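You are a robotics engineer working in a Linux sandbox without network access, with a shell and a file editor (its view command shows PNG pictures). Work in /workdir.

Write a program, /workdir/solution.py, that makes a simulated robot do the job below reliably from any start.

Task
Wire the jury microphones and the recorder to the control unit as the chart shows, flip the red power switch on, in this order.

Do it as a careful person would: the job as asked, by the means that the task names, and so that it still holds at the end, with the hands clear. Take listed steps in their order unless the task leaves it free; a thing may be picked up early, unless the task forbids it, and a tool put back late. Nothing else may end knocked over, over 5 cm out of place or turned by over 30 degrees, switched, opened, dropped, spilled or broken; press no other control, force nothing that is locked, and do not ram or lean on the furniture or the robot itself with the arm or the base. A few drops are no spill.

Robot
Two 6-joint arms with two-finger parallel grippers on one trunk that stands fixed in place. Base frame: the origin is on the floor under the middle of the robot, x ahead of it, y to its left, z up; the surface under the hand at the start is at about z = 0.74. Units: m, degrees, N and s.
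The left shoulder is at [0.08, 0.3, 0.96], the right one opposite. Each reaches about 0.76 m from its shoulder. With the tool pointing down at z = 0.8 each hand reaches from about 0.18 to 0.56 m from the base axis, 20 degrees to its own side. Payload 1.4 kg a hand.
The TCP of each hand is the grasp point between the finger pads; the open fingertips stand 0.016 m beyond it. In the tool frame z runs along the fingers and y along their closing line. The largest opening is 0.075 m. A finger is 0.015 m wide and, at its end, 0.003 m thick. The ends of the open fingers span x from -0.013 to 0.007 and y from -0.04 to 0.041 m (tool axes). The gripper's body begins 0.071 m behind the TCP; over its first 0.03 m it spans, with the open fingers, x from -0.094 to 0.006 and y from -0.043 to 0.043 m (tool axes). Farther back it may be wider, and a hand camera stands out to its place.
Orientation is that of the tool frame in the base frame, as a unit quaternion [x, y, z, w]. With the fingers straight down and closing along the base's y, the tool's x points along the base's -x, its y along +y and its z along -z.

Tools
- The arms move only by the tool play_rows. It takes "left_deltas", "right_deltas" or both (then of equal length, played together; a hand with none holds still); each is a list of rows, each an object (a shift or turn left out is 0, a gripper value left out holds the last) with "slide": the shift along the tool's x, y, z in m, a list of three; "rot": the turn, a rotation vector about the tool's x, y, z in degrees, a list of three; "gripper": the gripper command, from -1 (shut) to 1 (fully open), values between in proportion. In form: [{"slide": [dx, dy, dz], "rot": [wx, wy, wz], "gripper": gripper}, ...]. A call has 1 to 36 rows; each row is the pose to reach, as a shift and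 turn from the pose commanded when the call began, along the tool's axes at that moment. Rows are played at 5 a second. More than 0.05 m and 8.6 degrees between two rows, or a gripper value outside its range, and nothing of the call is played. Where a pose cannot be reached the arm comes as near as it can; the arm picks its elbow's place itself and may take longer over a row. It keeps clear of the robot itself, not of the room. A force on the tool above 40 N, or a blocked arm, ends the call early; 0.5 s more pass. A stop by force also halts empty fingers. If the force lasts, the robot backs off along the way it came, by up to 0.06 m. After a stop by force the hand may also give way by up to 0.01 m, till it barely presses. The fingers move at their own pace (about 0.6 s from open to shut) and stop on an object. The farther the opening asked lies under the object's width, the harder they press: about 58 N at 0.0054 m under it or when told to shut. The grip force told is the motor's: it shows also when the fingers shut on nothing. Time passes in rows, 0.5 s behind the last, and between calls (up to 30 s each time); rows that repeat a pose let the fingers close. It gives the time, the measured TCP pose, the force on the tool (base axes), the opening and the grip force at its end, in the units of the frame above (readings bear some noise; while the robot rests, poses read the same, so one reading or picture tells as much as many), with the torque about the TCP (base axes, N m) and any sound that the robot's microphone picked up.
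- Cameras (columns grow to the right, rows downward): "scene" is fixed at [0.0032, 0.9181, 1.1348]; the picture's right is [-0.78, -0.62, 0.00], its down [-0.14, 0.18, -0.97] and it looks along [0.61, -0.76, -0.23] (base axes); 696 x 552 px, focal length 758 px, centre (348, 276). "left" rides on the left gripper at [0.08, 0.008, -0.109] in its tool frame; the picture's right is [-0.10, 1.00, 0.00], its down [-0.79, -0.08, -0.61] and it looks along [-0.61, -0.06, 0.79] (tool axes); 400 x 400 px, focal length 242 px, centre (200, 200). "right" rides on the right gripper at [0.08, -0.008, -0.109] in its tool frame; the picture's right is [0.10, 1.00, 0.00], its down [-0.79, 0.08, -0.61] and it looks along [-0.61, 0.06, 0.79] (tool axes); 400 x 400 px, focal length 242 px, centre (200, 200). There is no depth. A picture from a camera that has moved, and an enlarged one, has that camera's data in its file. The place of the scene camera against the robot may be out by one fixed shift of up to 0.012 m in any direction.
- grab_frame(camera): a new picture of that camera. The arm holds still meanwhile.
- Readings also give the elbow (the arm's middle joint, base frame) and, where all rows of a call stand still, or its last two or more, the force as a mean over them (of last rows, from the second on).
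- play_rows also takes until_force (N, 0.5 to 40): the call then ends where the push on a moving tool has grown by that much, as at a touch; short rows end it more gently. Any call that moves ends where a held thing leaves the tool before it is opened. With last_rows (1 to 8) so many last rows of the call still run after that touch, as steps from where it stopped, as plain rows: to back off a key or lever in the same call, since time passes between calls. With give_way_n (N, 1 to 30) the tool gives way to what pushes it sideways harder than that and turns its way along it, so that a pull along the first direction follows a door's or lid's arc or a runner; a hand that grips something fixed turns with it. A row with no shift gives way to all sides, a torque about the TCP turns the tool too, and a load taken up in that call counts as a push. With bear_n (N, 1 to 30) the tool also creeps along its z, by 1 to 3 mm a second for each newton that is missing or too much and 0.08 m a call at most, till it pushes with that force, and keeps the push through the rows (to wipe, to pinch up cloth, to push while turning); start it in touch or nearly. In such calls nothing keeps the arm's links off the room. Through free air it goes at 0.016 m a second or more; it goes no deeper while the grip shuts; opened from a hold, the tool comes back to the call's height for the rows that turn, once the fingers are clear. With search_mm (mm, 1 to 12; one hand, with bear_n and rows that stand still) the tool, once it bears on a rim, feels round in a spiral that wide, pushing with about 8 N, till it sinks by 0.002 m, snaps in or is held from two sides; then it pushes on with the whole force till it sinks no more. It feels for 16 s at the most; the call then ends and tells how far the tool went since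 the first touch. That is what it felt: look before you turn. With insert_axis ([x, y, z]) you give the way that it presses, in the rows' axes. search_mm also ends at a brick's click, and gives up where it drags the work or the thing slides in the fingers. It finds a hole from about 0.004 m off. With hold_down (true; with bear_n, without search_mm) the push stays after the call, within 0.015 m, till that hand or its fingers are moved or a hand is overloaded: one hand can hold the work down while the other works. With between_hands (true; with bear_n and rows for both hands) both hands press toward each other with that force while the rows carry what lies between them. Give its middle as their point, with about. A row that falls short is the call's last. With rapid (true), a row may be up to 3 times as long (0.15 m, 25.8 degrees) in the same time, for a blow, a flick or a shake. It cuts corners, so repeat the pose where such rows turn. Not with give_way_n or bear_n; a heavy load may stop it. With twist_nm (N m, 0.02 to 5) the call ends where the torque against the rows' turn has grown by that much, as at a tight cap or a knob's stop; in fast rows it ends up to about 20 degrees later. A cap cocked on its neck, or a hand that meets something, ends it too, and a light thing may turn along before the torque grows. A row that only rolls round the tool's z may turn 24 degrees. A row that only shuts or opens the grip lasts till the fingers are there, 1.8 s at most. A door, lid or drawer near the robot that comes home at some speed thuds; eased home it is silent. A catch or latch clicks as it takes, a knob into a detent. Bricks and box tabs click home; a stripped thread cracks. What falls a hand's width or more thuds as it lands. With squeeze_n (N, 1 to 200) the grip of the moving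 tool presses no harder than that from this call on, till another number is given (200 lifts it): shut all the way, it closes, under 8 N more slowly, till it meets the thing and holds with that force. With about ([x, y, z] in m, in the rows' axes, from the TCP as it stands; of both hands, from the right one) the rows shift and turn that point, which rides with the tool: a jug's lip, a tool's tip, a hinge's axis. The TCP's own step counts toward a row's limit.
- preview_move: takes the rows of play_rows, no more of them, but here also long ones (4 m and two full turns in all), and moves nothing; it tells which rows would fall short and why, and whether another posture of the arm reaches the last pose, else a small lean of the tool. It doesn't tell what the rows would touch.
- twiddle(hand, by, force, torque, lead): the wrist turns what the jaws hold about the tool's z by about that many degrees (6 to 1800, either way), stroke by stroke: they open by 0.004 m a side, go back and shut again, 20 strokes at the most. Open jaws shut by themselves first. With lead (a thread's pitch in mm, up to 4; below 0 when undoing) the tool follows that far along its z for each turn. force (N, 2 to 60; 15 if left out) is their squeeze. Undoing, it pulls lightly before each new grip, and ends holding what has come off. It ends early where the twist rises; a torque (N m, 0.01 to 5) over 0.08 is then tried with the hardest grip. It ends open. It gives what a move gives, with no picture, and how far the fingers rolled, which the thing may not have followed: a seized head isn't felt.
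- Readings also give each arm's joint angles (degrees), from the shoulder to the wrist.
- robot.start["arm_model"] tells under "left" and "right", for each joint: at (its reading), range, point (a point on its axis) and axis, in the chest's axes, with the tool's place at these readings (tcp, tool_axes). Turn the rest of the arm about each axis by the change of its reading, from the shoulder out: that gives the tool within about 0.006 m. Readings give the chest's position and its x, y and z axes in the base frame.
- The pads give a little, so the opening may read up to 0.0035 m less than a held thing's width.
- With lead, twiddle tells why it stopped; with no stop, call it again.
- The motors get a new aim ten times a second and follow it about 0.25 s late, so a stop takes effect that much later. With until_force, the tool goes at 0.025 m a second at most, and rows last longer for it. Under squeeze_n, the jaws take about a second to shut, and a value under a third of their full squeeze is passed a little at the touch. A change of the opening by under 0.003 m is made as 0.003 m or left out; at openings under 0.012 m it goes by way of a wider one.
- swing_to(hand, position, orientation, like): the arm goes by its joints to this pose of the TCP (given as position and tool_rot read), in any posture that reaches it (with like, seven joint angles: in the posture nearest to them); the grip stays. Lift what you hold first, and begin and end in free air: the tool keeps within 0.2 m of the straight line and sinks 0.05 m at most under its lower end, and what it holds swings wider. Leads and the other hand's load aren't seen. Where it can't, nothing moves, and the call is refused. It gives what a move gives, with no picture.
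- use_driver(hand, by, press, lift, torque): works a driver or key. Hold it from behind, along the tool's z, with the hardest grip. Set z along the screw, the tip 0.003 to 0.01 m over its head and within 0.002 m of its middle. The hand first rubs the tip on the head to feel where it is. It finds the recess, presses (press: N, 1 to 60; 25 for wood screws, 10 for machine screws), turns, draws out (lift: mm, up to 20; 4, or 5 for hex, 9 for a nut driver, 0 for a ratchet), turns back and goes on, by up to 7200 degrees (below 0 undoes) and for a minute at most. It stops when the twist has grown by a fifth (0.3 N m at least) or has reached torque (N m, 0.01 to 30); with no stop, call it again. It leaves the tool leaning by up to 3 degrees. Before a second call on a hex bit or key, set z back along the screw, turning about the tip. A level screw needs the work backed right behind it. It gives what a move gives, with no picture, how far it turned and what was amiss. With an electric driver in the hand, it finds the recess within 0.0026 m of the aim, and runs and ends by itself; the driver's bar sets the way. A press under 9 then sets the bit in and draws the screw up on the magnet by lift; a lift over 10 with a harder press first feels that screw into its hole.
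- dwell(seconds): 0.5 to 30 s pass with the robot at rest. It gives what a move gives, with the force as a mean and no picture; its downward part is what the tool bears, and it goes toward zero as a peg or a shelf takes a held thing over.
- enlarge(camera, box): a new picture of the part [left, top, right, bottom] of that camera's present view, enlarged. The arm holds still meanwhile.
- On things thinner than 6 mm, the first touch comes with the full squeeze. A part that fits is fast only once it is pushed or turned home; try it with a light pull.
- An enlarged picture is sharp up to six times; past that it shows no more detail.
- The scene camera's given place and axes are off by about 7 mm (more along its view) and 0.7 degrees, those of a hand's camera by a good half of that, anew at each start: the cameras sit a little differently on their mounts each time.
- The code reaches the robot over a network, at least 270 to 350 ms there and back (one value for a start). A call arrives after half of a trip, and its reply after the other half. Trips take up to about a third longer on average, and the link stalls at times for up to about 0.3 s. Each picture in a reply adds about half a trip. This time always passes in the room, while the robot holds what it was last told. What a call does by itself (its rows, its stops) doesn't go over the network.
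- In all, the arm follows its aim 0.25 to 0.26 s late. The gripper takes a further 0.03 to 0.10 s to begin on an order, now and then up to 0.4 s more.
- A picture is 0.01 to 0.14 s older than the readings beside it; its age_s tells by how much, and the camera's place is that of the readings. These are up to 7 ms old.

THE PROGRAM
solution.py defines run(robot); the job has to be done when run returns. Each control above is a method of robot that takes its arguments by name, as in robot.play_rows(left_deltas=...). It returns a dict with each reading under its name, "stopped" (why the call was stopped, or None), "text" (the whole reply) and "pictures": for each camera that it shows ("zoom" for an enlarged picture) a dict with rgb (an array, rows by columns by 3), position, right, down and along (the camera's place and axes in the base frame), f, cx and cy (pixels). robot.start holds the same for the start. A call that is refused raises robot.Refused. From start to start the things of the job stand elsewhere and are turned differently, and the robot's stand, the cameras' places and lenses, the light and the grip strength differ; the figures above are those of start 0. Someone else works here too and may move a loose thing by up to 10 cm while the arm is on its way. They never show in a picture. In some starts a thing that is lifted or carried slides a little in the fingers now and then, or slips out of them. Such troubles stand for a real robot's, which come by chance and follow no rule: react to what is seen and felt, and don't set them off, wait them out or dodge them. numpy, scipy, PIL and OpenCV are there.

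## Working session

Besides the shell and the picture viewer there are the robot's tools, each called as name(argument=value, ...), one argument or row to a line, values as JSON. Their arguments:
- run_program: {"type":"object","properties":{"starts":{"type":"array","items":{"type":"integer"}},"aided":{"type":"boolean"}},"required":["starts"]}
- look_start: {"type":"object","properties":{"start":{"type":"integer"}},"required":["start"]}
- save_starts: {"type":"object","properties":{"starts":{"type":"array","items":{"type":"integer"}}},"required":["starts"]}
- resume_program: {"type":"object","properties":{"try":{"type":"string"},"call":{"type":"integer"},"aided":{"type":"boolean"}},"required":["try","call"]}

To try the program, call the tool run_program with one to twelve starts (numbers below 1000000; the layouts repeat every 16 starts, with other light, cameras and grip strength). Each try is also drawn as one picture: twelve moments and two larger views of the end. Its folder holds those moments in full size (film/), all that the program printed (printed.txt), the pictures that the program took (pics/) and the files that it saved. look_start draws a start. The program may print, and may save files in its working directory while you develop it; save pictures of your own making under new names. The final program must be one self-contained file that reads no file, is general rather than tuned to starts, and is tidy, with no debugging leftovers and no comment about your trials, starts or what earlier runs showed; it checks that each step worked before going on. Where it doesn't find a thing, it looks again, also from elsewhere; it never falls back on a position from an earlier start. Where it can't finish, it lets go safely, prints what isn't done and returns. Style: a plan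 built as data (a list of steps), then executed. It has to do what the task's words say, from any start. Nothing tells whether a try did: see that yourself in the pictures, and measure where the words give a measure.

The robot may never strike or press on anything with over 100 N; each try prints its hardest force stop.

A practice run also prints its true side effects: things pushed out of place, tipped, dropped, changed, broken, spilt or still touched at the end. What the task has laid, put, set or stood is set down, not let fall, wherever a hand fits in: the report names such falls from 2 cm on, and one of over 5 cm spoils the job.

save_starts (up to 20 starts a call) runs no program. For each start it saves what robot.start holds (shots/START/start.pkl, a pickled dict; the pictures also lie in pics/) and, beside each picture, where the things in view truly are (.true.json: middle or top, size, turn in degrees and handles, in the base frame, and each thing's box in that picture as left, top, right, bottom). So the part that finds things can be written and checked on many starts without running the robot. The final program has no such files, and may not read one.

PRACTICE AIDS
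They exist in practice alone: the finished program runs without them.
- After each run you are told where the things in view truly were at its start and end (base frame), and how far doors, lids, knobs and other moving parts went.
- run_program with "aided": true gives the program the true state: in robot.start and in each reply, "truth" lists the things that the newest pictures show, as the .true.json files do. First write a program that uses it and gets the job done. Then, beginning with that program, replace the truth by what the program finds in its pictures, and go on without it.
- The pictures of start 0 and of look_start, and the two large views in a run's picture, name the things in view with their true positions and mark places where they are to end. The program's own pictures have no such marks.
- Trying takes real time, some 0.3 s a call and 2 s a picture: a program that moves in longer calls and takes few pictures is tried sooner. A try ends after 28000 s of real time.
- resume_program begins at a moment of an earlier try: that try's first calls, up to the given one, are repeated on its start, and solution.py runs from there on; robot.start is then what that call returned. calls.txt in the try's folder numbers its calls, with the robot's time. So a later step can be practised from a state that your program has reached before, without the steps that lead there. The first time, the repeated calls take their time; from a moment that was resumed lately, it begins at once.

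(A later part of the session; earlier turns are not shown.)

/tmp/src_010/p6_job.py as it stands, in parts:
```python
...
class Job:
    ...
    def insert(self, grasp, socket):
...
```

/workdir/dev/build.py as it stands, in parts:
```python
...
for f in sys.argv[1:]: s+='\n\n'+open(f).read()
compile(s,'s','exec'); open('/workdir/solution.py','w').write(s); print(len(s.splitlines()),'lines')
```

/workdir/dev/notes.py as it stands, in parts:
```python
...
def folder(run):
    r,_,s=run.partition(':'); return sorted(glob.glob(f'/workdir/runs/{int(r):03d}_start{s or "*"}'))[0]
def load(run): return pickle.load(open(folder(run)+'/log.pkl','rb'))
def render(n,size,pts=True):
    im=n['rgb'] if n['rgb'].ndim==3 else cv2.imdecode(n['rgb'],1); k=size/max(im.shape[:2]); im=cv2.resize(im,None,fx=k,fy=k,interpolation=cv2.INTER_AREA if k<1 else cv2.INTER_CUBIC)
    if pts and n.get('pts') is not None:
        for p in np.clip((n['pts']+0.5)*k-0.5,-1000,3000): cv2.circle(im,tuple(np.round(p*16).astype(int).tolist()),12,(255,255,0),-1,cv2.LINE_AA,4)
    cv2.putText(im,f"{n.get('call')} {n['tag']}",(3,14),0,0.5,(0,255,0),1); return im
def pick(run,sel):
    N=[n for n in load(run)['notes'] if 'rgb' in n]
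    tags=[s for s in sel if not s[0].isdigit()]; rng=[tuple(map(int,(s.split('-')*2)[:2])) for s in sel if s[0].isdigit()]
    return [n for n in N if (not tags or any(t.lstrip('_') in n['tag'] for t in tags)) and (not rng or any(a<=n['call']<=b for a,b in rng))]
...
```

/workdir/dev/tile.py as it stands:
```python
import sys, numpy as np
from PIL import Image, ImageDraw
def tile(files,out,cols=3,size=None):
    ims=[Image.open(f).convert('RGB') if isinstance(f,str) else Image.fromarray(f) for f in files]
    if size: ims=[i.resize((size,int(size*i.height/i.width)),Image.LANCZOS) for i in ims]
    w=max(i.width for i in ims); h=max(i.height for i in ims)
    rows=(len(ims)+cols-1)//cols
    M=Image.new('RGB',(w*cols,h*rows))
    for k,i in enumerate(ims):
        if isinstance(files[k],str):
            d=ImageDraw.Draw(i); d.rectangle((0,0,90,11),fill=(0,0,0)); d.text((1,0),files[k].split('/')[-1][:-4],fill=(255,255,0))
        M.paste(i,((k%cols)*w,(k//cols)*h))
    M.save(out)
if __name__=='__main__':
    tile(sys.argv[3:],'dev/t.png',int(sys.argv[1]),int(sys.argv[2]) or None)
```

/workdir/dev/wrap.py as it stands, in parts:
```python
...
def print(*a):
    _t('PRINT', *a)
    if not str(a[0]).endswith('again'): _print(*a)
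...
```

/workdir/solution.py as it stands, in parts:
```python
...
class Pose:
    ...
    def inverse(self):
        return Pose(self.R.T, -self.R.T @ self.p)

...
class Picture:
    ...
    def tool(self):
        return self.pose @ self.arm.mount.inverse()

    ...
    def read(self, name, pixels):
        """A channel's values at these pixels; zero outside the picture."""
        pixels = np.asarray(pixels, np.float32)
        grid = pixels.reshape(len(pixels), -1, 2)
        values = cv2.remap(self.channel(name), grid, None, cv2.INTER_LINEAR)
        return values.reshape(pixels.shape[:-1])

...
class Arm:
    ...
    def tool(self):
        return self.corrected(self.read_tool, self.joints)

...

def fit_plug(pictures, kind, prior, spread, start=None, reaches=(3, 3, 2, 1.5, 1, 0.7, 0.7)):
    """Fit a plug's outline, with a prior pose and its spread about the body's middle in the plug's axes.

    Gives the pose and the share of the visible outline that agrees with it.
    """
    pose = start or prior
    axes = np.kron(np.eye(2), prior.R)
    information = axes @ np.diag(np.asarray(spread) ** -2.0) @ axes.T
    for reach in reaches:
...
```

```bash
cd /workdir; export OMP_NUM_THREADS=1 OPENBLAS_NUM_THREADS=1; python dev/sum.py 16; python dev/notes.py 16:27 3 520 map; ls runs/016_start27 runs/016_start27/film; cat dev/maps.py | head -30; ls shots/0; cat shots/0/*scene*.true.json | head -c 1800
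```

```text
== 16 2091s | m1IN@37 L12.1 | clMICS@92 L12.4 | m2IN@140 R11.1 | m1OUT@190 {plug isn't square in fingers@201} | m1OUT@208 {plug isn't square in fingers@219} | m1OUT@226 R6.0!NO <stuck False@269> R5.6!NO <stuck False@303> R5.6!NO <stuck False@337> {plug doesn't go in@338} | m1OUT@348 {fingers closed to 19.6 mm@358} | m1OUT@365 R5.9!NO <stuck False@406> R6.2!NO <stuck False@441> R5.8!NO <stuck False@475> {plug doesn't go in@476} | m1OUT@486 {fingers closed to 19.4 mm@496} | m1OUT@503 {fingers closed to 19.2 mm@513} | m1OUT@520 R5.9!NO <stuck False@561> R5.6!NO <stuck False@595> R5.6!NO <stuck False@629> {plug doesn't go in@630} | m1OUT@640 {fingers closed to 19.8 mm@650} | m1OUT@657 R6.2!NO <stuck False@698> R5.6!NO <stuck False@731> R12.2 | m3IN@767 R12.7 | m2OUT@826 R12.8 | rrIN@871 L6.2!NO <stuck False@908> L5.5!NO <stuck False@931> L6.2!NO <stuck False@956> {plug doesn't go in@957} | rrIN@967 L13.9 | clREC@1012 L5.8!NO <stuck False@1053> L5.6!NO <stuck False@1093> L5.7!NO <stuck False@1133> {plug doesn't go in@1134} | clREC@1144 L6.2!NO <stuck False@1176> L6.0!NO <stuck False@1200> L6.1!NO <stuck False@1224> {plug doesn't go in@1225} | clREC@1235 L13.7 {left arm was stopped on its way@1288} {check wiring; flip power switch on@1288}
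== 23 1022s | m1IN@37 L12.5 | clMICS@86 L12.5 | m2IN@137 R14.1 | m1OUT@193 {no way to take plug@193} | m1OUT@200 {no way to take plug@200} | m1OUT@207 R10.9 | m3IN@259 R11.4 | m2OUT@313 R13.9 | rrIN@367 {cable is caught@382} | rrIN@392 {cable is caught@407} | rrIN@417 {cable is caught@432} | rrIN@442 L14.3 | clREC@501 {socket isn't where it was@544} | clREC@551 L14.3 knob:False knob:True
== 27 478s | m1IN@37 L10.0 | clMICS@91 L14.7 | m2IN@146 {no way to take plug@146} | m2IN@153 {no way to take plug@153} | m2IN@160 {plug isn't square in fingers@170} | m2IN@177 {plug isn't where it was@182} | m2IN@189 {plug isn't where it was@194} | m2IN@201 {no way to take plug@201} | m2IN@208 {no way to take plug@208} | m2IN@215 {no way to take plug@215} | m2IN@222 {plug isn't where it was@226} | m2IN@233 {no way to take plug@233} | m2IN@240 {plug isn't where it was@244} | m2IN@251 {plug isn't where it was@256} {too many tries@256} {join microphone 1 OUT to microphone 2 IN@256}
runs/016_start27:
calls.txt
film
film.png
log.pkl
pics
printed.txt
solution.py
trace.txt

runs/016_start27/film:
00_0s.png
01_28s.png
02_55s.png
03_78s.png
04_102s.png
05_130s.png
06_162s.png
07_202s.png
08_256s.png
09_309s.png
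10_396s.png
11_483s.png
import sys; sys.path.insert(0,'dev')
from cal import *
from tile import tile
def topdown(pics,z=0.745,res=1.0*MM):
    x,y=np.meshgrid(np.arange(0.62,0.2,-res),np.arange(0.58,-0.58,-res),indexing='ij'); P=np.stack([x,y,0*x+z],-1)
    out=np.zeros(x.shape+(3,),np.float32); best=np.zeros(x.shape)
    for p in pics:
        px=p.project(P).astype(np.float32); w=p.read('free',px)*p.scale(P)*np.clip(unit(p.pose.p-P)[...,2],0,1)
        im=cv2.remap(p.rgb,px,None,cv2.INTER_LINEAR); m=w>best; out[m]=im[m]; best=np.maximum(best,w)
    return out.clip(0,255).astype(np.uint8)
if __name__=='__main__':
    ims=[]
    for s in map(int,sys.argv[1:]):
        room,arms,L=calib(s); pics=[]
        for side,A in arms.items():
            P=[p for p in L if p['side']==side]; pics.append(mkpic(P[1],A,P[2]))
        im=topdown(pics,res=1.25*MM); cv2.putText(im,str(s),(5,25),0,0.9,(255,255,0),2); ims.append(im)
    tile(ims,'dev/t.png',2)
pics
start.pklcat: 'shots/0/*scene*.true.json': No such file or directory
```

View /workdir/dev/t.png

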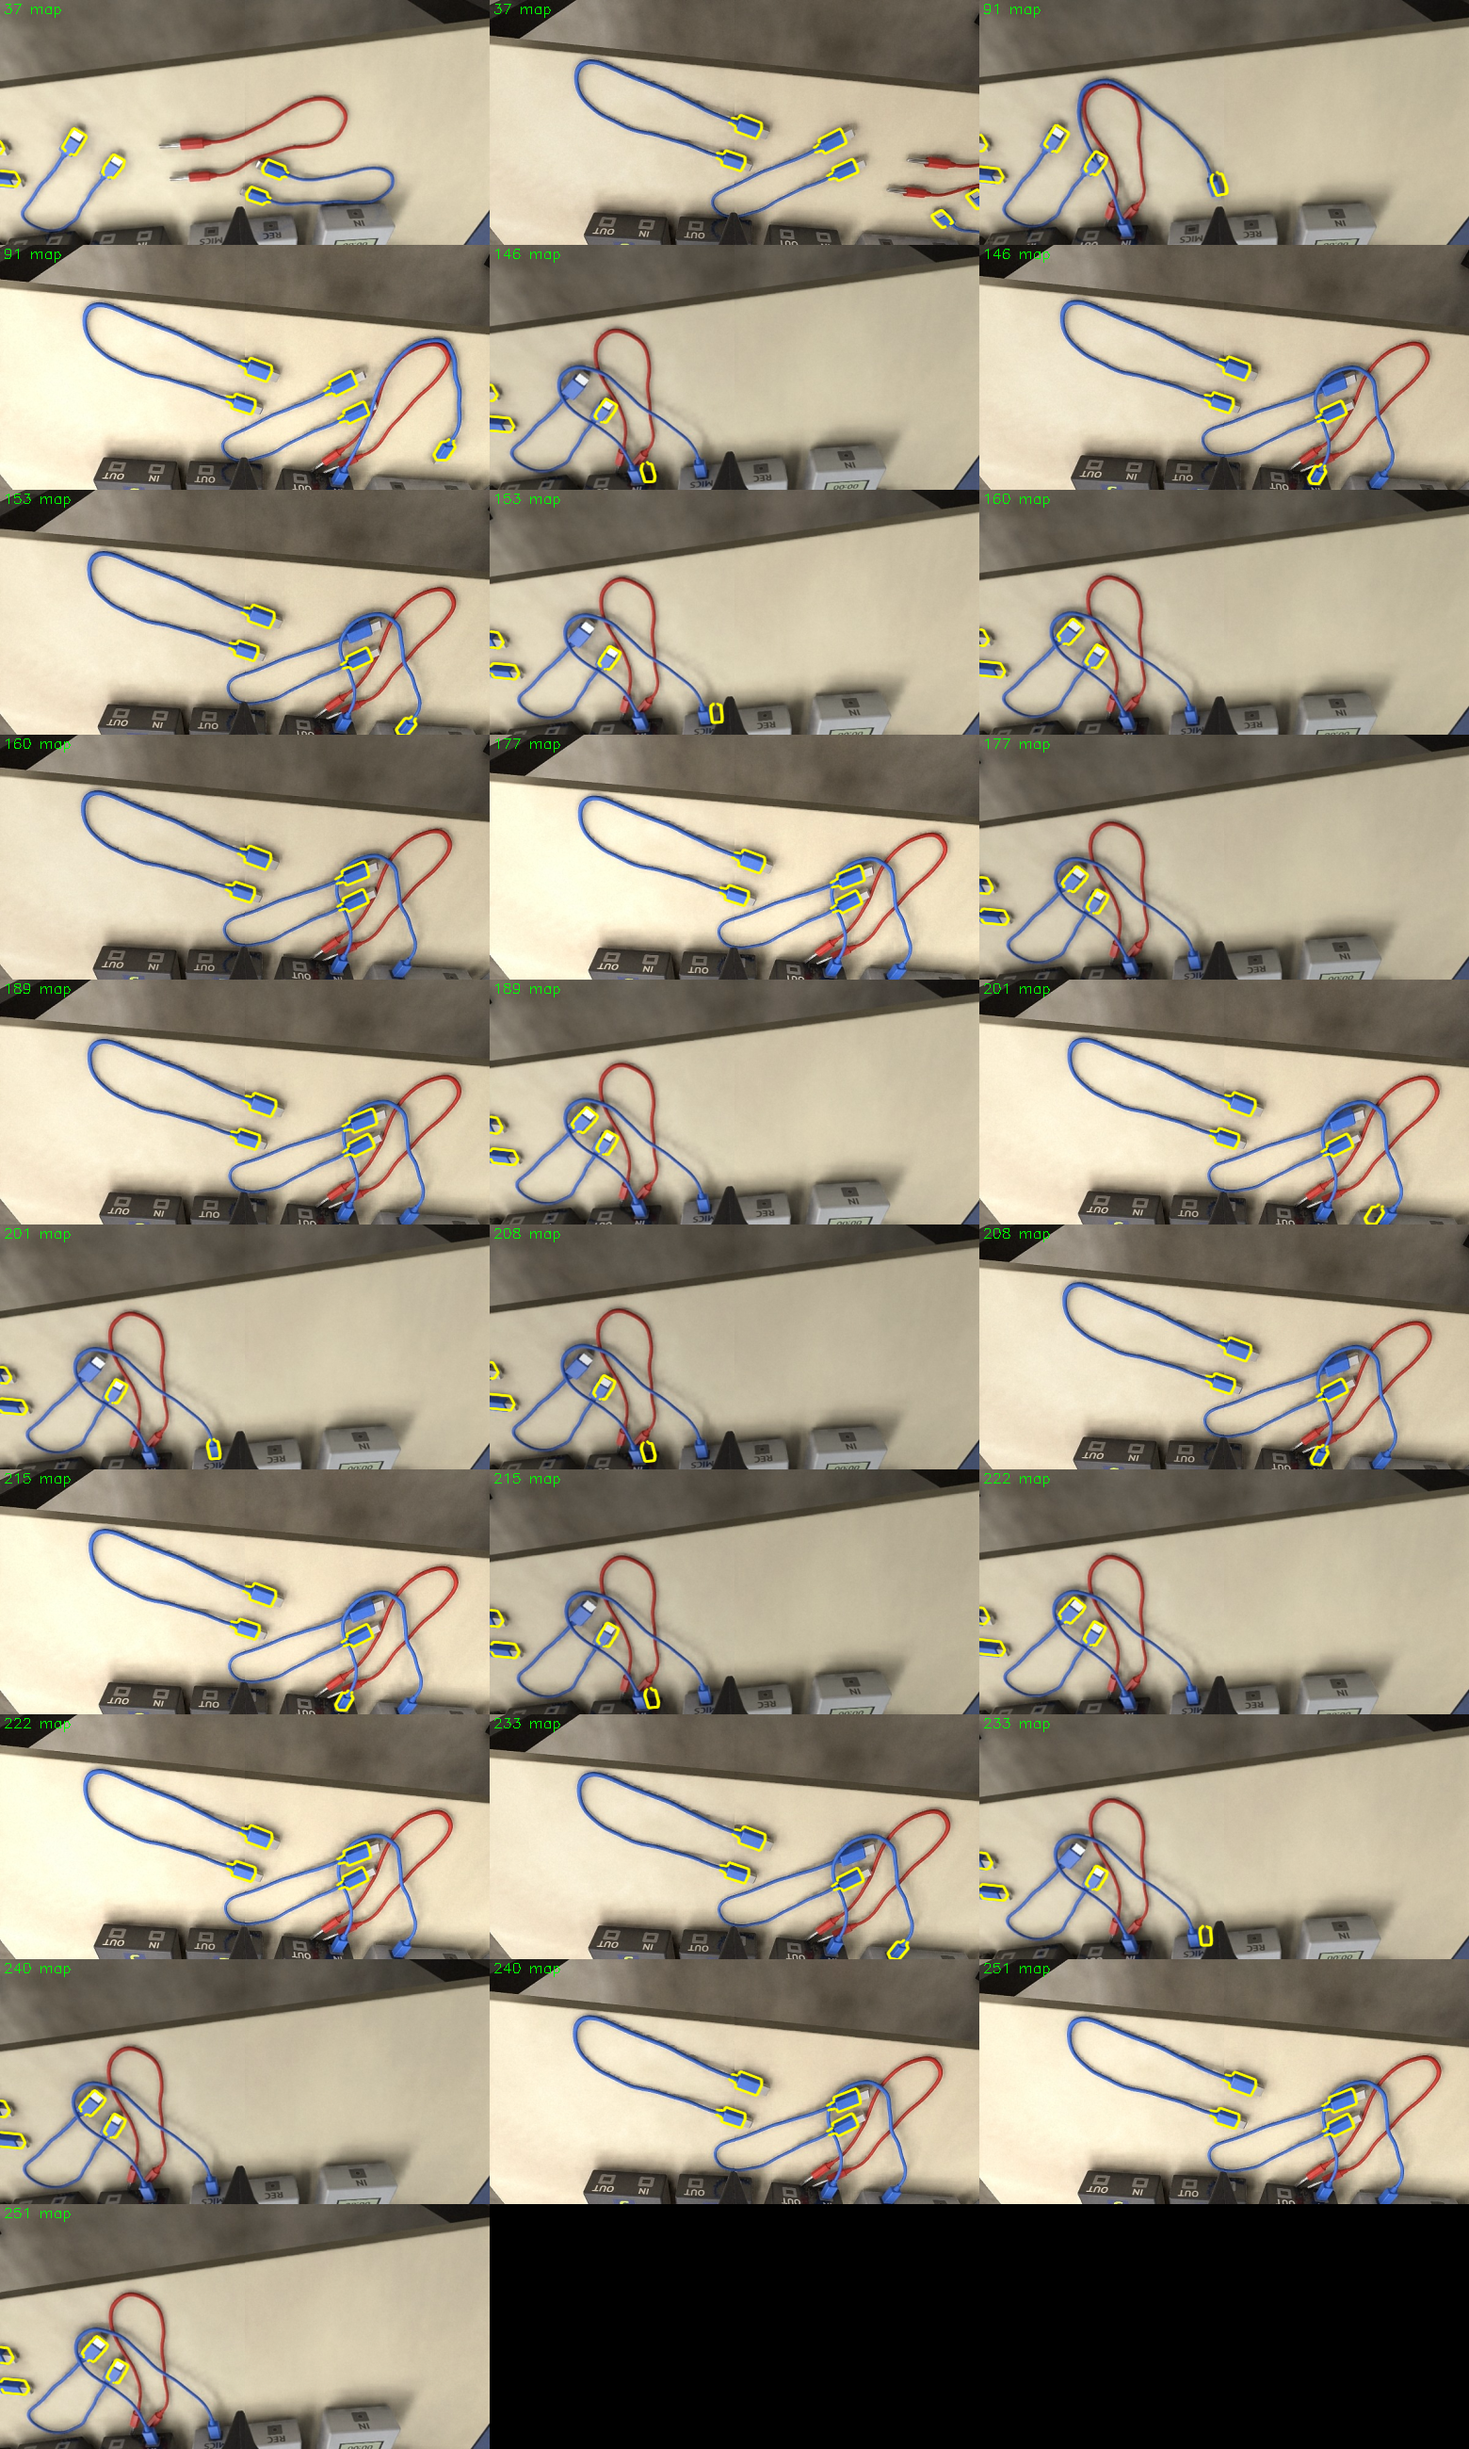

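```bash
cd /workdir; export OMP_NUM_THREADS=1 OPENBLAS_NUM_THREADS=1; cat dev/tile.py; sed -i 's/res=1.25\*MM/res=2.0*MM/; s/dev\/t.png.,2)/dev\/t.png'"'"',3)/' dev/maps.py; python dev/maps.py 0 1 2 3 4 5 6 7 8 9 10 11 12 13 14 15 2>&1 | tail -5
```

```text
import sys, numpy as np
from PIL import Image, ImageDraw
def tile(files,out,cols=3,size=None):
    ims=[Image.open(f).convert('RGB') if isinstance(f,str) else Image.fromarray(f) for f in files]
    if size: ims=[i.resize((size,int(size*i.height/i.width)),Image.LANCZOS) for i in ims]
    w=max(i.width for i in ims); h=max(i.height for i in ims)
    rows=(len(ims)+cols-1)//cols
    M=Image.new('RGB',(w*cols,h*rows))
    for k,i in enumerate(ims):
        if isinstance(files[k],str):
            d=ImageDraw.Draw(i); d.rectangle((0,0,90,11),fill=(0,0,0)); d.text((1,0),files[k].split('/')[-1][:-4],fill=(255,255,0))
        M.paste(i,((k%cols)*w,(k//cols)*h))
    M.save(out)
if __name__=='__main__':
    tile(sys.argv[3:],'dev/t.png',int(sys.argv[1]),int(sys.argv[2]) or None)
```

View /workdir/dev/t.png

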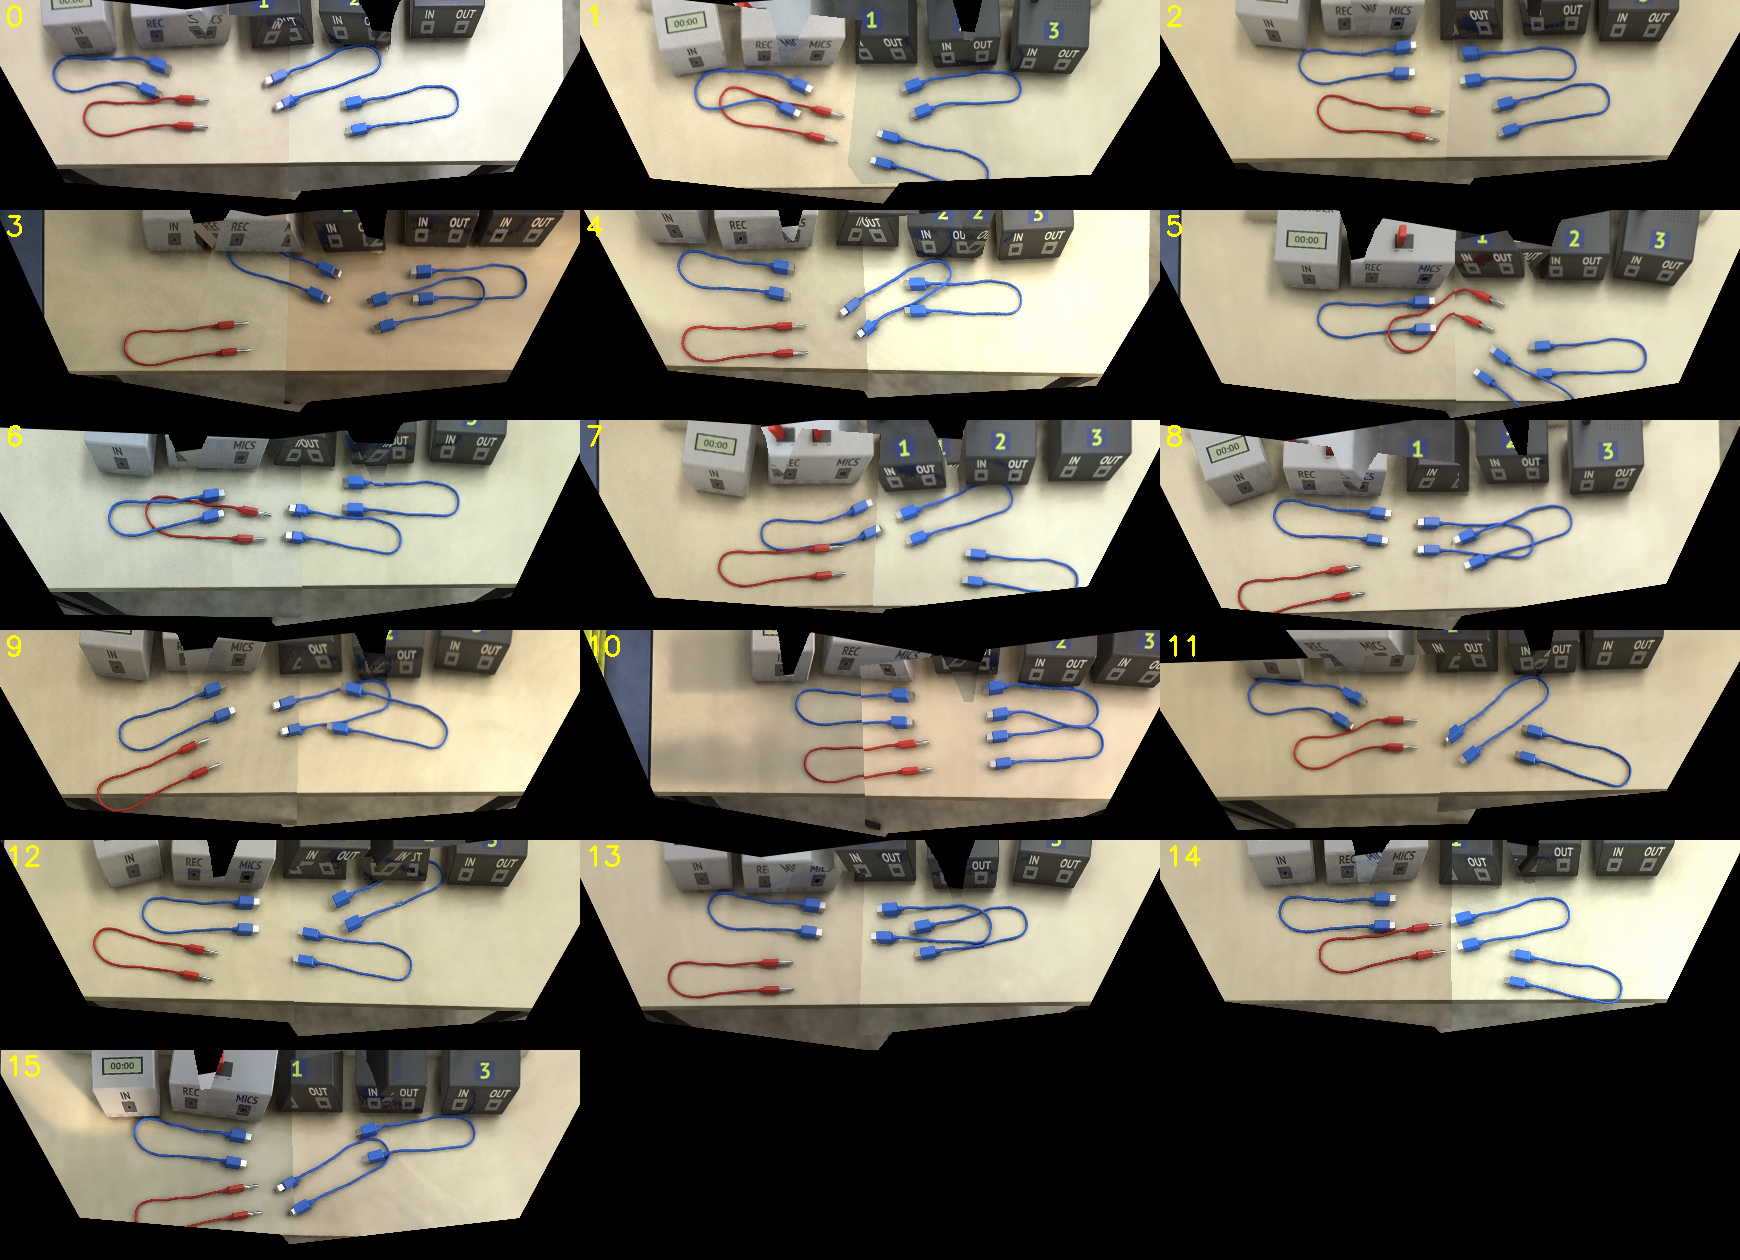

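```bash
cd /workdir; export OMP_NUM_THREADS=1 OPENBLAS_NUM_THREADS=1; python - <<'E'
import sys; sys.path.insert(0,'dev')
from notes import *
A=pick('17',['mouth'])
B=pick('16:16',['held','871-1260'])
C=pick('16:23',['held','367-600'])
print([n['call'] for n in B],[n['call'] for n in C])
ims=[render(n,400,False) for n in A]+[render(n,400) for n in [B[0],B[1],B[6],B[7],C[-1]]]
tile(ims,'dev/t.png',4)
E
grep -n "f [0-9]" runs/016_start16/trace.txt | sed -n '1,16p;52,64p'
```

```text
[879, 890, 914, 938, 976, 982, 1021, 1028, 1036, 1060, 1068, 1076, 1100, 1108, 1116, 1153, 1159, 1183, 1207, 1244, 1250, 1258] [375, 401, 426, 451, 461, 469, 510, 518, 526, 534, 560, 568]
19:[62 103s]       f 0.0 feed 1 [-23.4  -1.6  -0.3] [-0.2 -0.2 -0.1] [-4.6, 3.2, 0.4]
20:[63 104s]       f 0.0 feed 1 [-17.6  -0.2  -0.7] [-0.  -0.1  0.1] [-4.7, 2.8, 0.2]
21:[64 105s]       f 0.0 feed 1 [-13.8   0.6   1.1] [-0.1 -0.1  0.1] [-4.1, 2.9, 0.5]
22:[65 106s]       f 0.0 feed 1 [-10.6   0.2   0.3] [-0.   0.2  0. ] [-5.5, 3.8, 1.1]
23:[66 108s]       f 0.2 feed 1 [-8.4 -0.3  0.5] [ 0.1  0.3 -0.1] [-5.0, 2.8, 0.0]
24:[67 109s]       f 0.6 feed 1 [-7.5 -0.2  0.2] [ 0.1  0.5 -0.2] [-6.4, 2.6, 1.8]
25:[68 110s]       f 1.2 feed 1 [-7.  -0.2  0.4] [ 0.4  0.6 -0.2] [-7.1, 2.0, 2.2]
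26:[69 112s]       f 1.9 feed 1 [-5.6 -0.1  0.4] [ 0.3  0.5 -0.4] [-5.5, 1.7, 1.7]
27:[70 113s]       f 2.4 feed 1 [-4.9 -0.3  0.8] [ 0.3  0.7 -0.4] [-6.5, 2.5, 0.5]
28:[71 114s]       f 3.1 press 1 [-4.4 -0.5  0.7] [ 0.3  0.5 -0.6] [-5.2, 2.1, 1.0]
29:[72 115s]       f 4.6 press 1 [-2.7 -0.1  1.1] [ 0.3 -0.2 -0.5] [-6.8, -0.4, -0.1]
30:[73 117s]       f 6.1 press 1 [-1.7  0.1  1.2] [ 0.4 -0.5 -0.6] [-7.1, -0.9, 2.2]
31:[74 118s]       f 7.6 press 1 [-0.3  1.   1.3] [ 0.3 -0.6 -0.6] [-10.5, -0.6, 3.0]
32:[75 120s]       f 9.1 press 1 [3.3 3.4 2.1] [ 0.9 -1.1 -1.1] [-12.2, 6.1, -0.4]
33:[76 122s]       f 10.6 press 3 [16.3  5.   5.1] [ 0.2 -3.3 -1.3] [-5.8, 1.6, -3.2]
34:[77 125s]       f 10.6 press 3 [17.1  6.3  1.6] [ 0.3 -0.2 -1.4] [-6.5, -1.8, 3.4]
94:[175 284s]       f 9.6 press 1 [10.6  2.7  2.3] [-0.2 -0.9 -0.5] [-14.5, -1.1, 2.2]
96:[176 286s]       f 11.1 press 3 [15.4  0.4  2.5] [-0.7 -1.8 -1.3] [-14.7, 1.0, 2.2]
97:[176 286s] PUSHED blue right f 11.1 click [15.4  0.4  2.5] [-0.7 -1.8 -1.3]
129:[254 432s]       f 0.0 feed 1 [-25.4   0.1   0.4] [ 0.2 -0.3 -0. ] [-5.3, -2.8, 0.8]
130:[255 433s]       f 0.0 feed 1 [-20.    0.1  -0.4] [ 0.2 -0.3 -0. ] [-5.2, -2.5, 1.0]
131:[256 434s]       f 0.0 feed 1 [-14.3   0.4  -0.5] [ 0.   0.1 -0.2] [-5.3, -2.7, 0.8]
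132:[257 435s]       f 0.0 feed 1 [-10.5   0.8   0.3] [-0.   0.  -0.1] [-5.4, -2.2, 0.8]
133:[258 437s]       f 0.0 feed 1 [-10.4  -0.3  -1.2] [-0.1  1.   0.2] [-6.8, -2.7, 0.8]
134:[259 438s]       f 0.8 feed 1 [-10.1   0.2  -3.1] [-0.2  1.   0.1] [1.9, 3.3, 0.9]
135:[260 439s]       f 1.6 feed 1 [-9.7  0.  -3.3] [-0.2  0.8  0.1] [-4.0, -0.6, -0.2]
136:[261 440s]       f 2.3 feed 1 [-9.4 -0.2 -2.4] [-0.2  0.8  0.1] [1.4, 4.2, 0.0]
137:[262 443s]       f 3.0 feed 5 [-9.2 -0.5 -1.1] [-0.   0.7  0.4] [-7.5, -4.4, 0.0]
138:[263 446s]       f 3.8 feed 5 [-9.  -0.9 -0.2] [-0.   0.8  0.4] [-11.7, -5.0, 0.0]
```

View /workdir/dev/t.png

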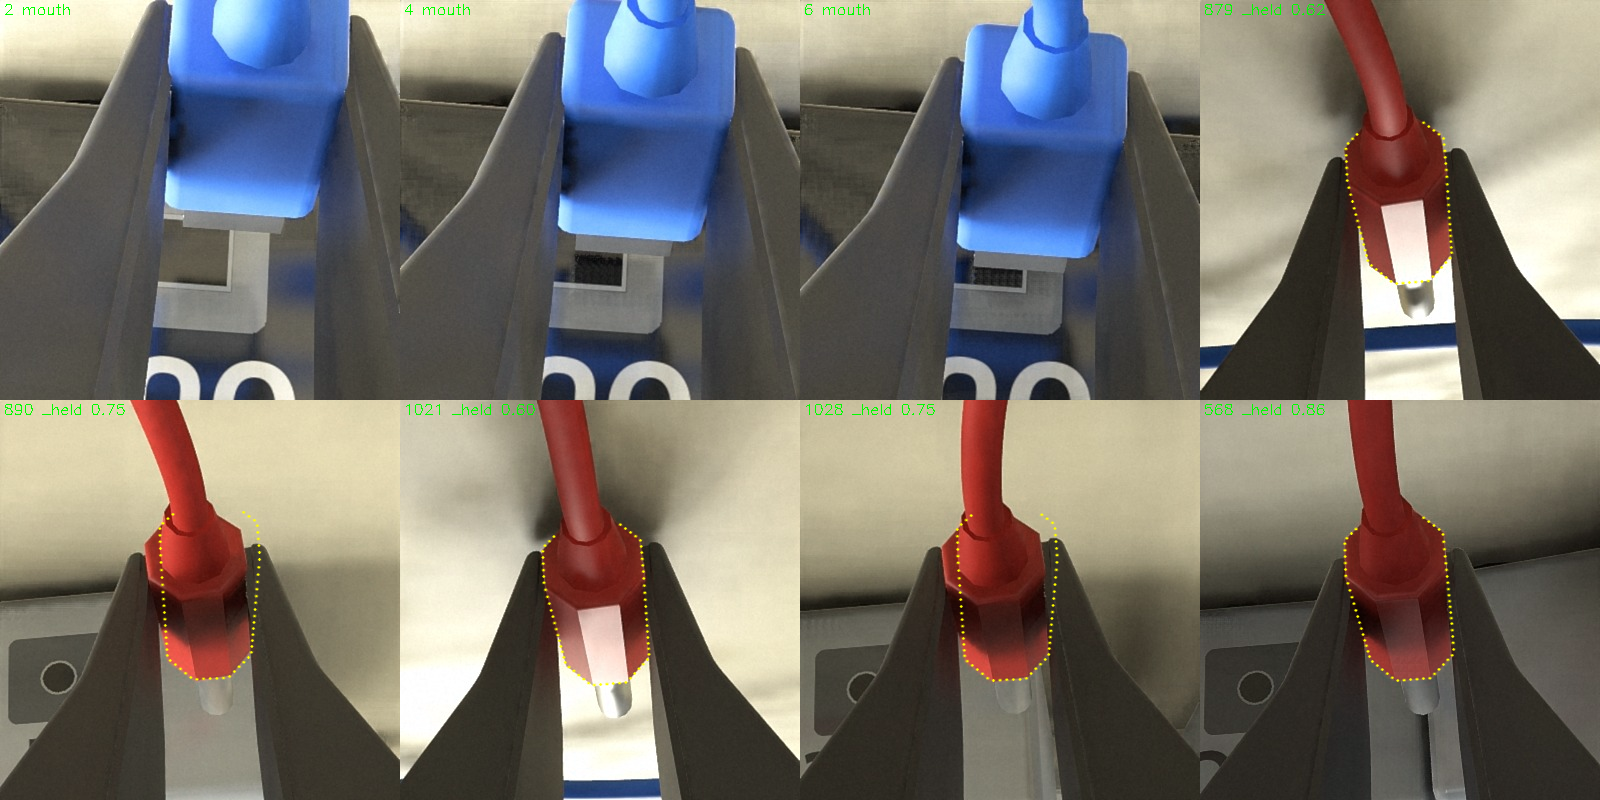

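```bash
cd /workdir; export OMP_NUM_THREADS=1 OPENBLAS_NUM_THREADS=1; python - <<'E'
import sys; sys.path.insert(0,'dev')
from notes import *
A=pick('16:23',['map','367'])[:2]+pick('16:23',['368-376'])+pick('16:23',['393-402'])
B=pick('16:16',['349-358'])+pick('16:16',['191-201'])
print([(n['call'],n['tag']) for n in A+B])
tile([render(n,380) for n in A+B],'dev/t.png',4)
E
sed -n '/^\[367 /,/^\[392 /p' runs/016_start23/trace.txt | cut -c1-170
```

```text
[(367, 'map'), (367, 'map'), (369, '_plug 0.91'), (371, '_plug 0.87'), (375, '_held 0.50'), (395, '_plug 0.85'), (397, '_plug 0.78'), (401, '_held 0.69'), (351, '_plug 1.00'), (353, '_plug 1.00'), (193, '_plug 1.00'), (195, '_plug 1.00'), (199, '_held 0.00')]
[367 600s] pairs [['295,66/-88 0.99', '320,41/-102 0.85']]
[367 600s] plug_in [('recorder', 'IN')]
[367 600s]    grasp left [ 323.   53.  759.   30. -102.    0.] gap 28 plug yaw -102
[369 606s]    measure_plug 0.91 [314.6  24.8 745.7] [  -0.3    0.1 -103.4] d [ 0.5 -1.   0. ] [ 3.  -1.5 -1.3] gap 49.9
[369 606s]    grasp left [ 321.   51.  762.   30. -103.    0.] gap 28 plug yaw -103
[371 609s]    measure_plug 0.87 [315.4  23.3 746.4] [  -0.2   -0.9 -103.1] d [1.4 1.1 0.7] [ 0.1 -1.   0.3] gap 27.9
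[375 615s]    measure_held 0.50 [319.2  20.8 747.5] [   0.2   -3.2 -103.7] d [ 0.2 -0.7  2. ] [-1.  -2.7 -0.3] gap 13.0
[375 615s] carry [('recorder', 'IN')]
[380 623s]    strain 4.3 [354.3 139.4 804.7] [175.9  30.4 105.1]
[381 625s]    strain 7.6 [365.4 163.2 811. ] [176.3  34.1 114.6]
[382 627s] PRINT recorder IN to control REC: the cable is caught; trying again
[382 627s] let_go []
[392 645s] pairs [['293,100/-82 0.99', '340,108/-83 0.88']]
```

View /workdir/dev/t.png

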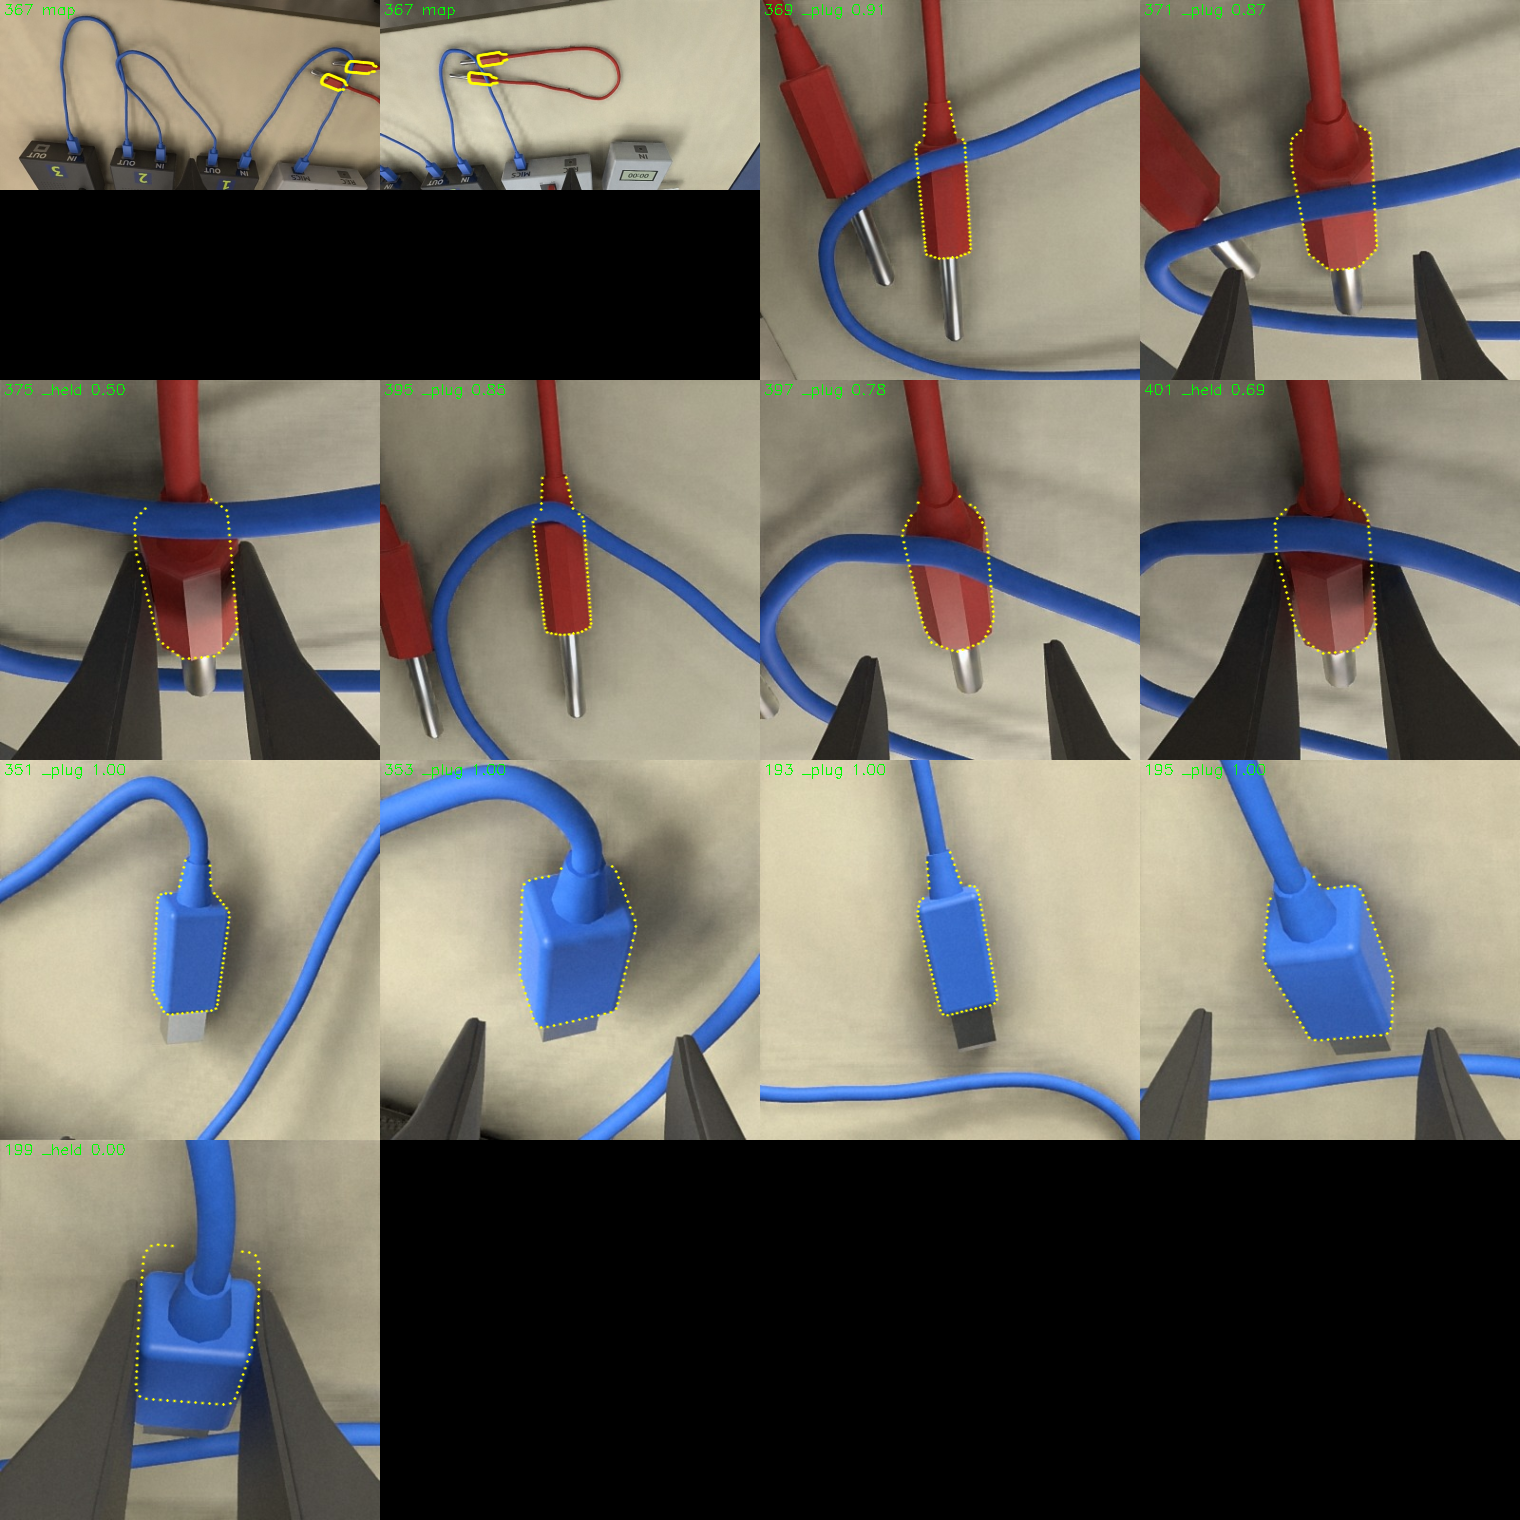

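```bash
cd /workdir; export OMP_NUM_THREADS=1 OPENBLAS_NUM_THREADS=1; python - <<'E'
import sys; sys.path.insert(0,'dev')
from notes import *
A=pick('16:27',['38-62'])
print([(n['call'],n['tag']) for n in A])
tile([render(n,330,False) for n in A[:5]],'dev/t.png',5)
E
sed -n '/^\[37 /,/^\[62 /p' runs/016_start27/trace.txt | cut -c1-170; grep -h "measure_plug" runs/016_start*/trace.txt | awk -F'[][]' '{split($6,a," "); printf "%d ", a[1]}'
```

```text
[(40, '_plug 1.00'), (42, '_plug 0.98'), (46, '_held 1.00'), (58, '_held 0.96'), (59, 'obs 1')]
[37 55s] pairs [['370,-42/130 1.00', '411,-8/130 1.00'], ['362,-155/75 1.00', '414,-169/75 1.00'], ['488,192/-123 0.87', '441,219/-123 0.86']]
[37 55s] plug_in [('microphone 1', 'IN')]
[37 55s]    grasp left [ 444.  230.  759.   30. -103.    0.] gap 36 plug yaw -123
[40 70s]    measure_plug 1.00 [432.3 203.8 745. ] [  -0.8    1.3 -120.4] d [-0.7  1.  -2. ] [-0.4  5.6  2.2] gap 50.3
[40 70s]    grasp left [ 444.  228.  759.   30. -110.    0.] gap 34 plug yaw -120
[42 73s]    measure_plug 0.98 [430.9 203.9 746.2] [   0.    -1.3 -120.1] d [ 0.6 -1.3  1.3] [ 0.8 -2.6  0.3] gap 33.3
[46 78s]    measure_held 1.00 [434.1 202.  746.1] [   0.1   -1.6 -109.5] d [-0.4  0.4  0.7] [-0.1 -1.5  1.2] gap 16.2
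[46 78s] carry [('microphone 1', 'IN')]
[58 96s]    measure_held 0.96 [479.6 -46.4 788.9] [ 0.1 -0.3 -0.4] d [-0.  -0.1 -0.1] [ 0.3  0.1 -0.3] gap 16.0
[59 96s]    observe ['m1IN'] {'m1': [539.3, -35.8, 0.5, -0.0, 0.0]}
[61 101s]       f 0.0 feed 1 [-27.4   0.6  -1. ] [-0.2 -0.1 -0. ] [-3.5, 3.1, 1.3]
[62 102s]       f 0.0 feed 1 [-24.   -0.2  -1.4] [0.1 0.1 0.2] [-4.3, 4.0, 0.7]
-1 -1 0 0 0 0 0 0 0 0 0 0 -20 -19 -19 -18 -19 -19 -19 -18 -18 -18 -19 -19 -18 -18 -1 0 0 0 -2 -2 -1 -1 -3 -3 -3 -4 -2 -2 0 0 0 0 0 0 0 0 0 0 0 0 0 0 -9 -17 -7 2 0 0 0 0 1 0 0 0 0 0 4 0 4 1 5 1 4 1 4 1 4 1 
```

View /workdir/dev/t.png

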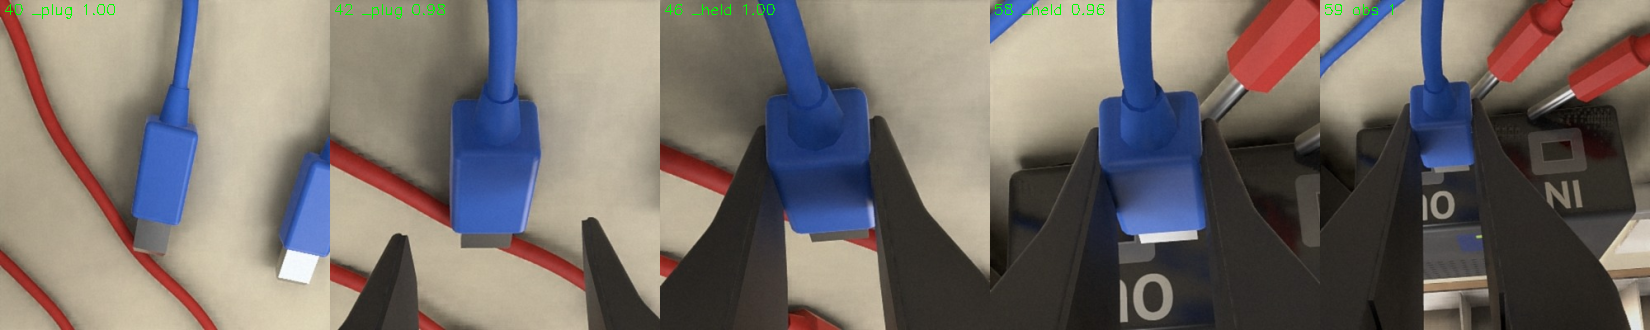

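```bash
cd /workdir; export OMP_NUM_THREADS=1 OPENBLAS_NUM_THREADS=1; cat dev/lib.py | head -20
cat > dev/replay.py <<'E'
"""Replays a logged run through its own solution.py, with hooks."""
import sys,os,tempfile,pickle,io,contextlib; sys.path.insert(0,'/workdir/dev')
from notes import folder,load
class Stop(BaseException): pass
def replay(run,hooks,upto=10**9):
    D=load(run); G={'__name__':'sol'}; exec(compile(open(folder(run)+'/solution.py').read(),'sol','exec'),G)
    class R:
        start=D['start']; n=0
        class Refused(Exception): pass
        def __getattr__(s,name):
            def f(**kw):
                if R.n>=min(upto,len(D['log'])): raise Stop
                nm,k,out=D['log'][R.n]; R.n+=1; assert nm==name,(R.n,nm,name)
                return out
            return f
    hooks(G,R); here=os.getcwd(); os.chdir(tempfile.mkdtemp())
    try:
        with contextlib.redirect_stdout(io.StringIO()): G['_run'](R())
    except Stop: pass
    finally: os.chdir(here)
E
cat > dev/heldset.py <<'E'
from replay import *
import numpy as np
for run in sys.argv[1:]:
    S=[]
    def hooks(G,R):
        f=G['fit_plug']
        def g(pictures,kind,prior,*a,**k):
            out=f(pictures,kind,prior,*a,**k)
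            if sys._getframe(1).f_code.co_name=='measure_held':
                p=pictures[-1]; T=p.tool.inverse(); h=T@prior; o=T@out[0]
                S.append(dict(run=run,call=R.n,rgb=p.rgb.astype(np.uint8),f=p.f,centre=p.centre,gap=p.gap,side=p.arm.side,mount=(p.arm.mount.R,p.arm.mount.p),prior=(h.R,h.p),out=(o.R,o.p),agreed=out[1],colour=kind.colour))
            return out
        G['fit_plug']=g
    replay(run,hooks); pickle.dump(S,open('/workdir/dev/held_%s.pkl'%run.replace(':','_'),'wb')); print(run,len(S))
E
cd dev; (time python heldset.py 16:16) 2>&1 | tail -4 & (python heldset.py 16:23 16:27) 2>&1 | tail -3; wait
python - <<'E'
import pickle,glob,numpy as np
from scipy.spatial.transform import Rotation as Ro
for f in sorted(glob.glob('/workdir/dev/held_*.pkl')):
    S=pickle.load(open(f,'rb'))
    for side in ('left','right'):
      for c in ('blue','red'):
        A=np.array([[s['out'][1][1]*1e3,np.degrees(s['out'][0][1,0]),np.degrees(s['out'][0][1,2]),s['gap']*1e3,s['agreed']] for s in S if s['side']==side and s['colour']==c and s['agreed']>0.5])
        if len(A): print(f[-9:],side,c,len(A),'y,yaw,roll,gap,agr median',np.round(np.median(A,0),2),'sd',np.round(A.std(0),2))
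E
```

```text
import glob,pickle,sys,numpy as np
np.set_printoptions(suppress=True,linewidth=170,precision=2)
SRC=''.join(open(f).read() for f in sorted(glob.glob('/workdir/src/p*.py')))
exec(compile(SRC,'SRC','exec'),globals())
class FakeRobot:
    def __init__(s,n): s.start=pickle.load(open(f'/workdir/shots/{n}/start.pkl','rb'))
def survey(n):
    L=pickle.load(open(glob.glob(f'/workdir/runs/00[67]_start{n}/log.pkl')[0],'rb'))['pics']
    r=FakeRobot(n); return r,L
def mkpic(p,arm,second=None):
    arm.joints=np.radians(p['q'])[arm.moving]; arm.gap=p.get('gap',0.075)
    pic=Picture(p,arm)
    if second is not None: pic.widen(second)
    return pic

real	0m50.415s
user	0m49.785s
sys	0m0.312s
16:23 27
16:27 6
16_16.pkl left blue 4 y,yaw,roll,gap,agr median [-0.67 -1.13  0.23 16.05  0.86] sd [0.57 1.02 0.39 0.12 0.01]
16_16.pkl left red 22 y,yaw,roll,gap,agr median [-0.21 -4.3   0.28 13.1   0.76] sd [0.09 2.08 1.48 0.   0.1 ]
16_16.pkl right blue 34 y,yaw,roll,gap,agr median [-0.24 -0.65  0.27 16.    0.92] sd [0.2  0.41 0.56 0.09 0.05]
16_23.pkl left blue 4 y,yaw,roll,gap,agr median [-0.    0.27  0.16 16.    0.96] sd [0.08 0.21 0.15 0.   0.03]
16_23.pkl left red 11 y,yaw,roll,gap,agr median [-0.17 -0.42  0.33 13.    0.86] sd [0.27 0.69 0.61 0.11 0.1 ]
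16_23.pkl right blue 11 y,yaw,roll,gap,agr median [-0.04 -0.15 -0.05 16.    0.86] sd [0.1  0.17 0.77 0.11 0.09]
16_27.pkl left blue 5 y,yaw,roll,gap,agr median [ 0.21  0.75 -0.28 16.    0.92] sd [0.08 0.22 0.19 0.08 0.04]
```

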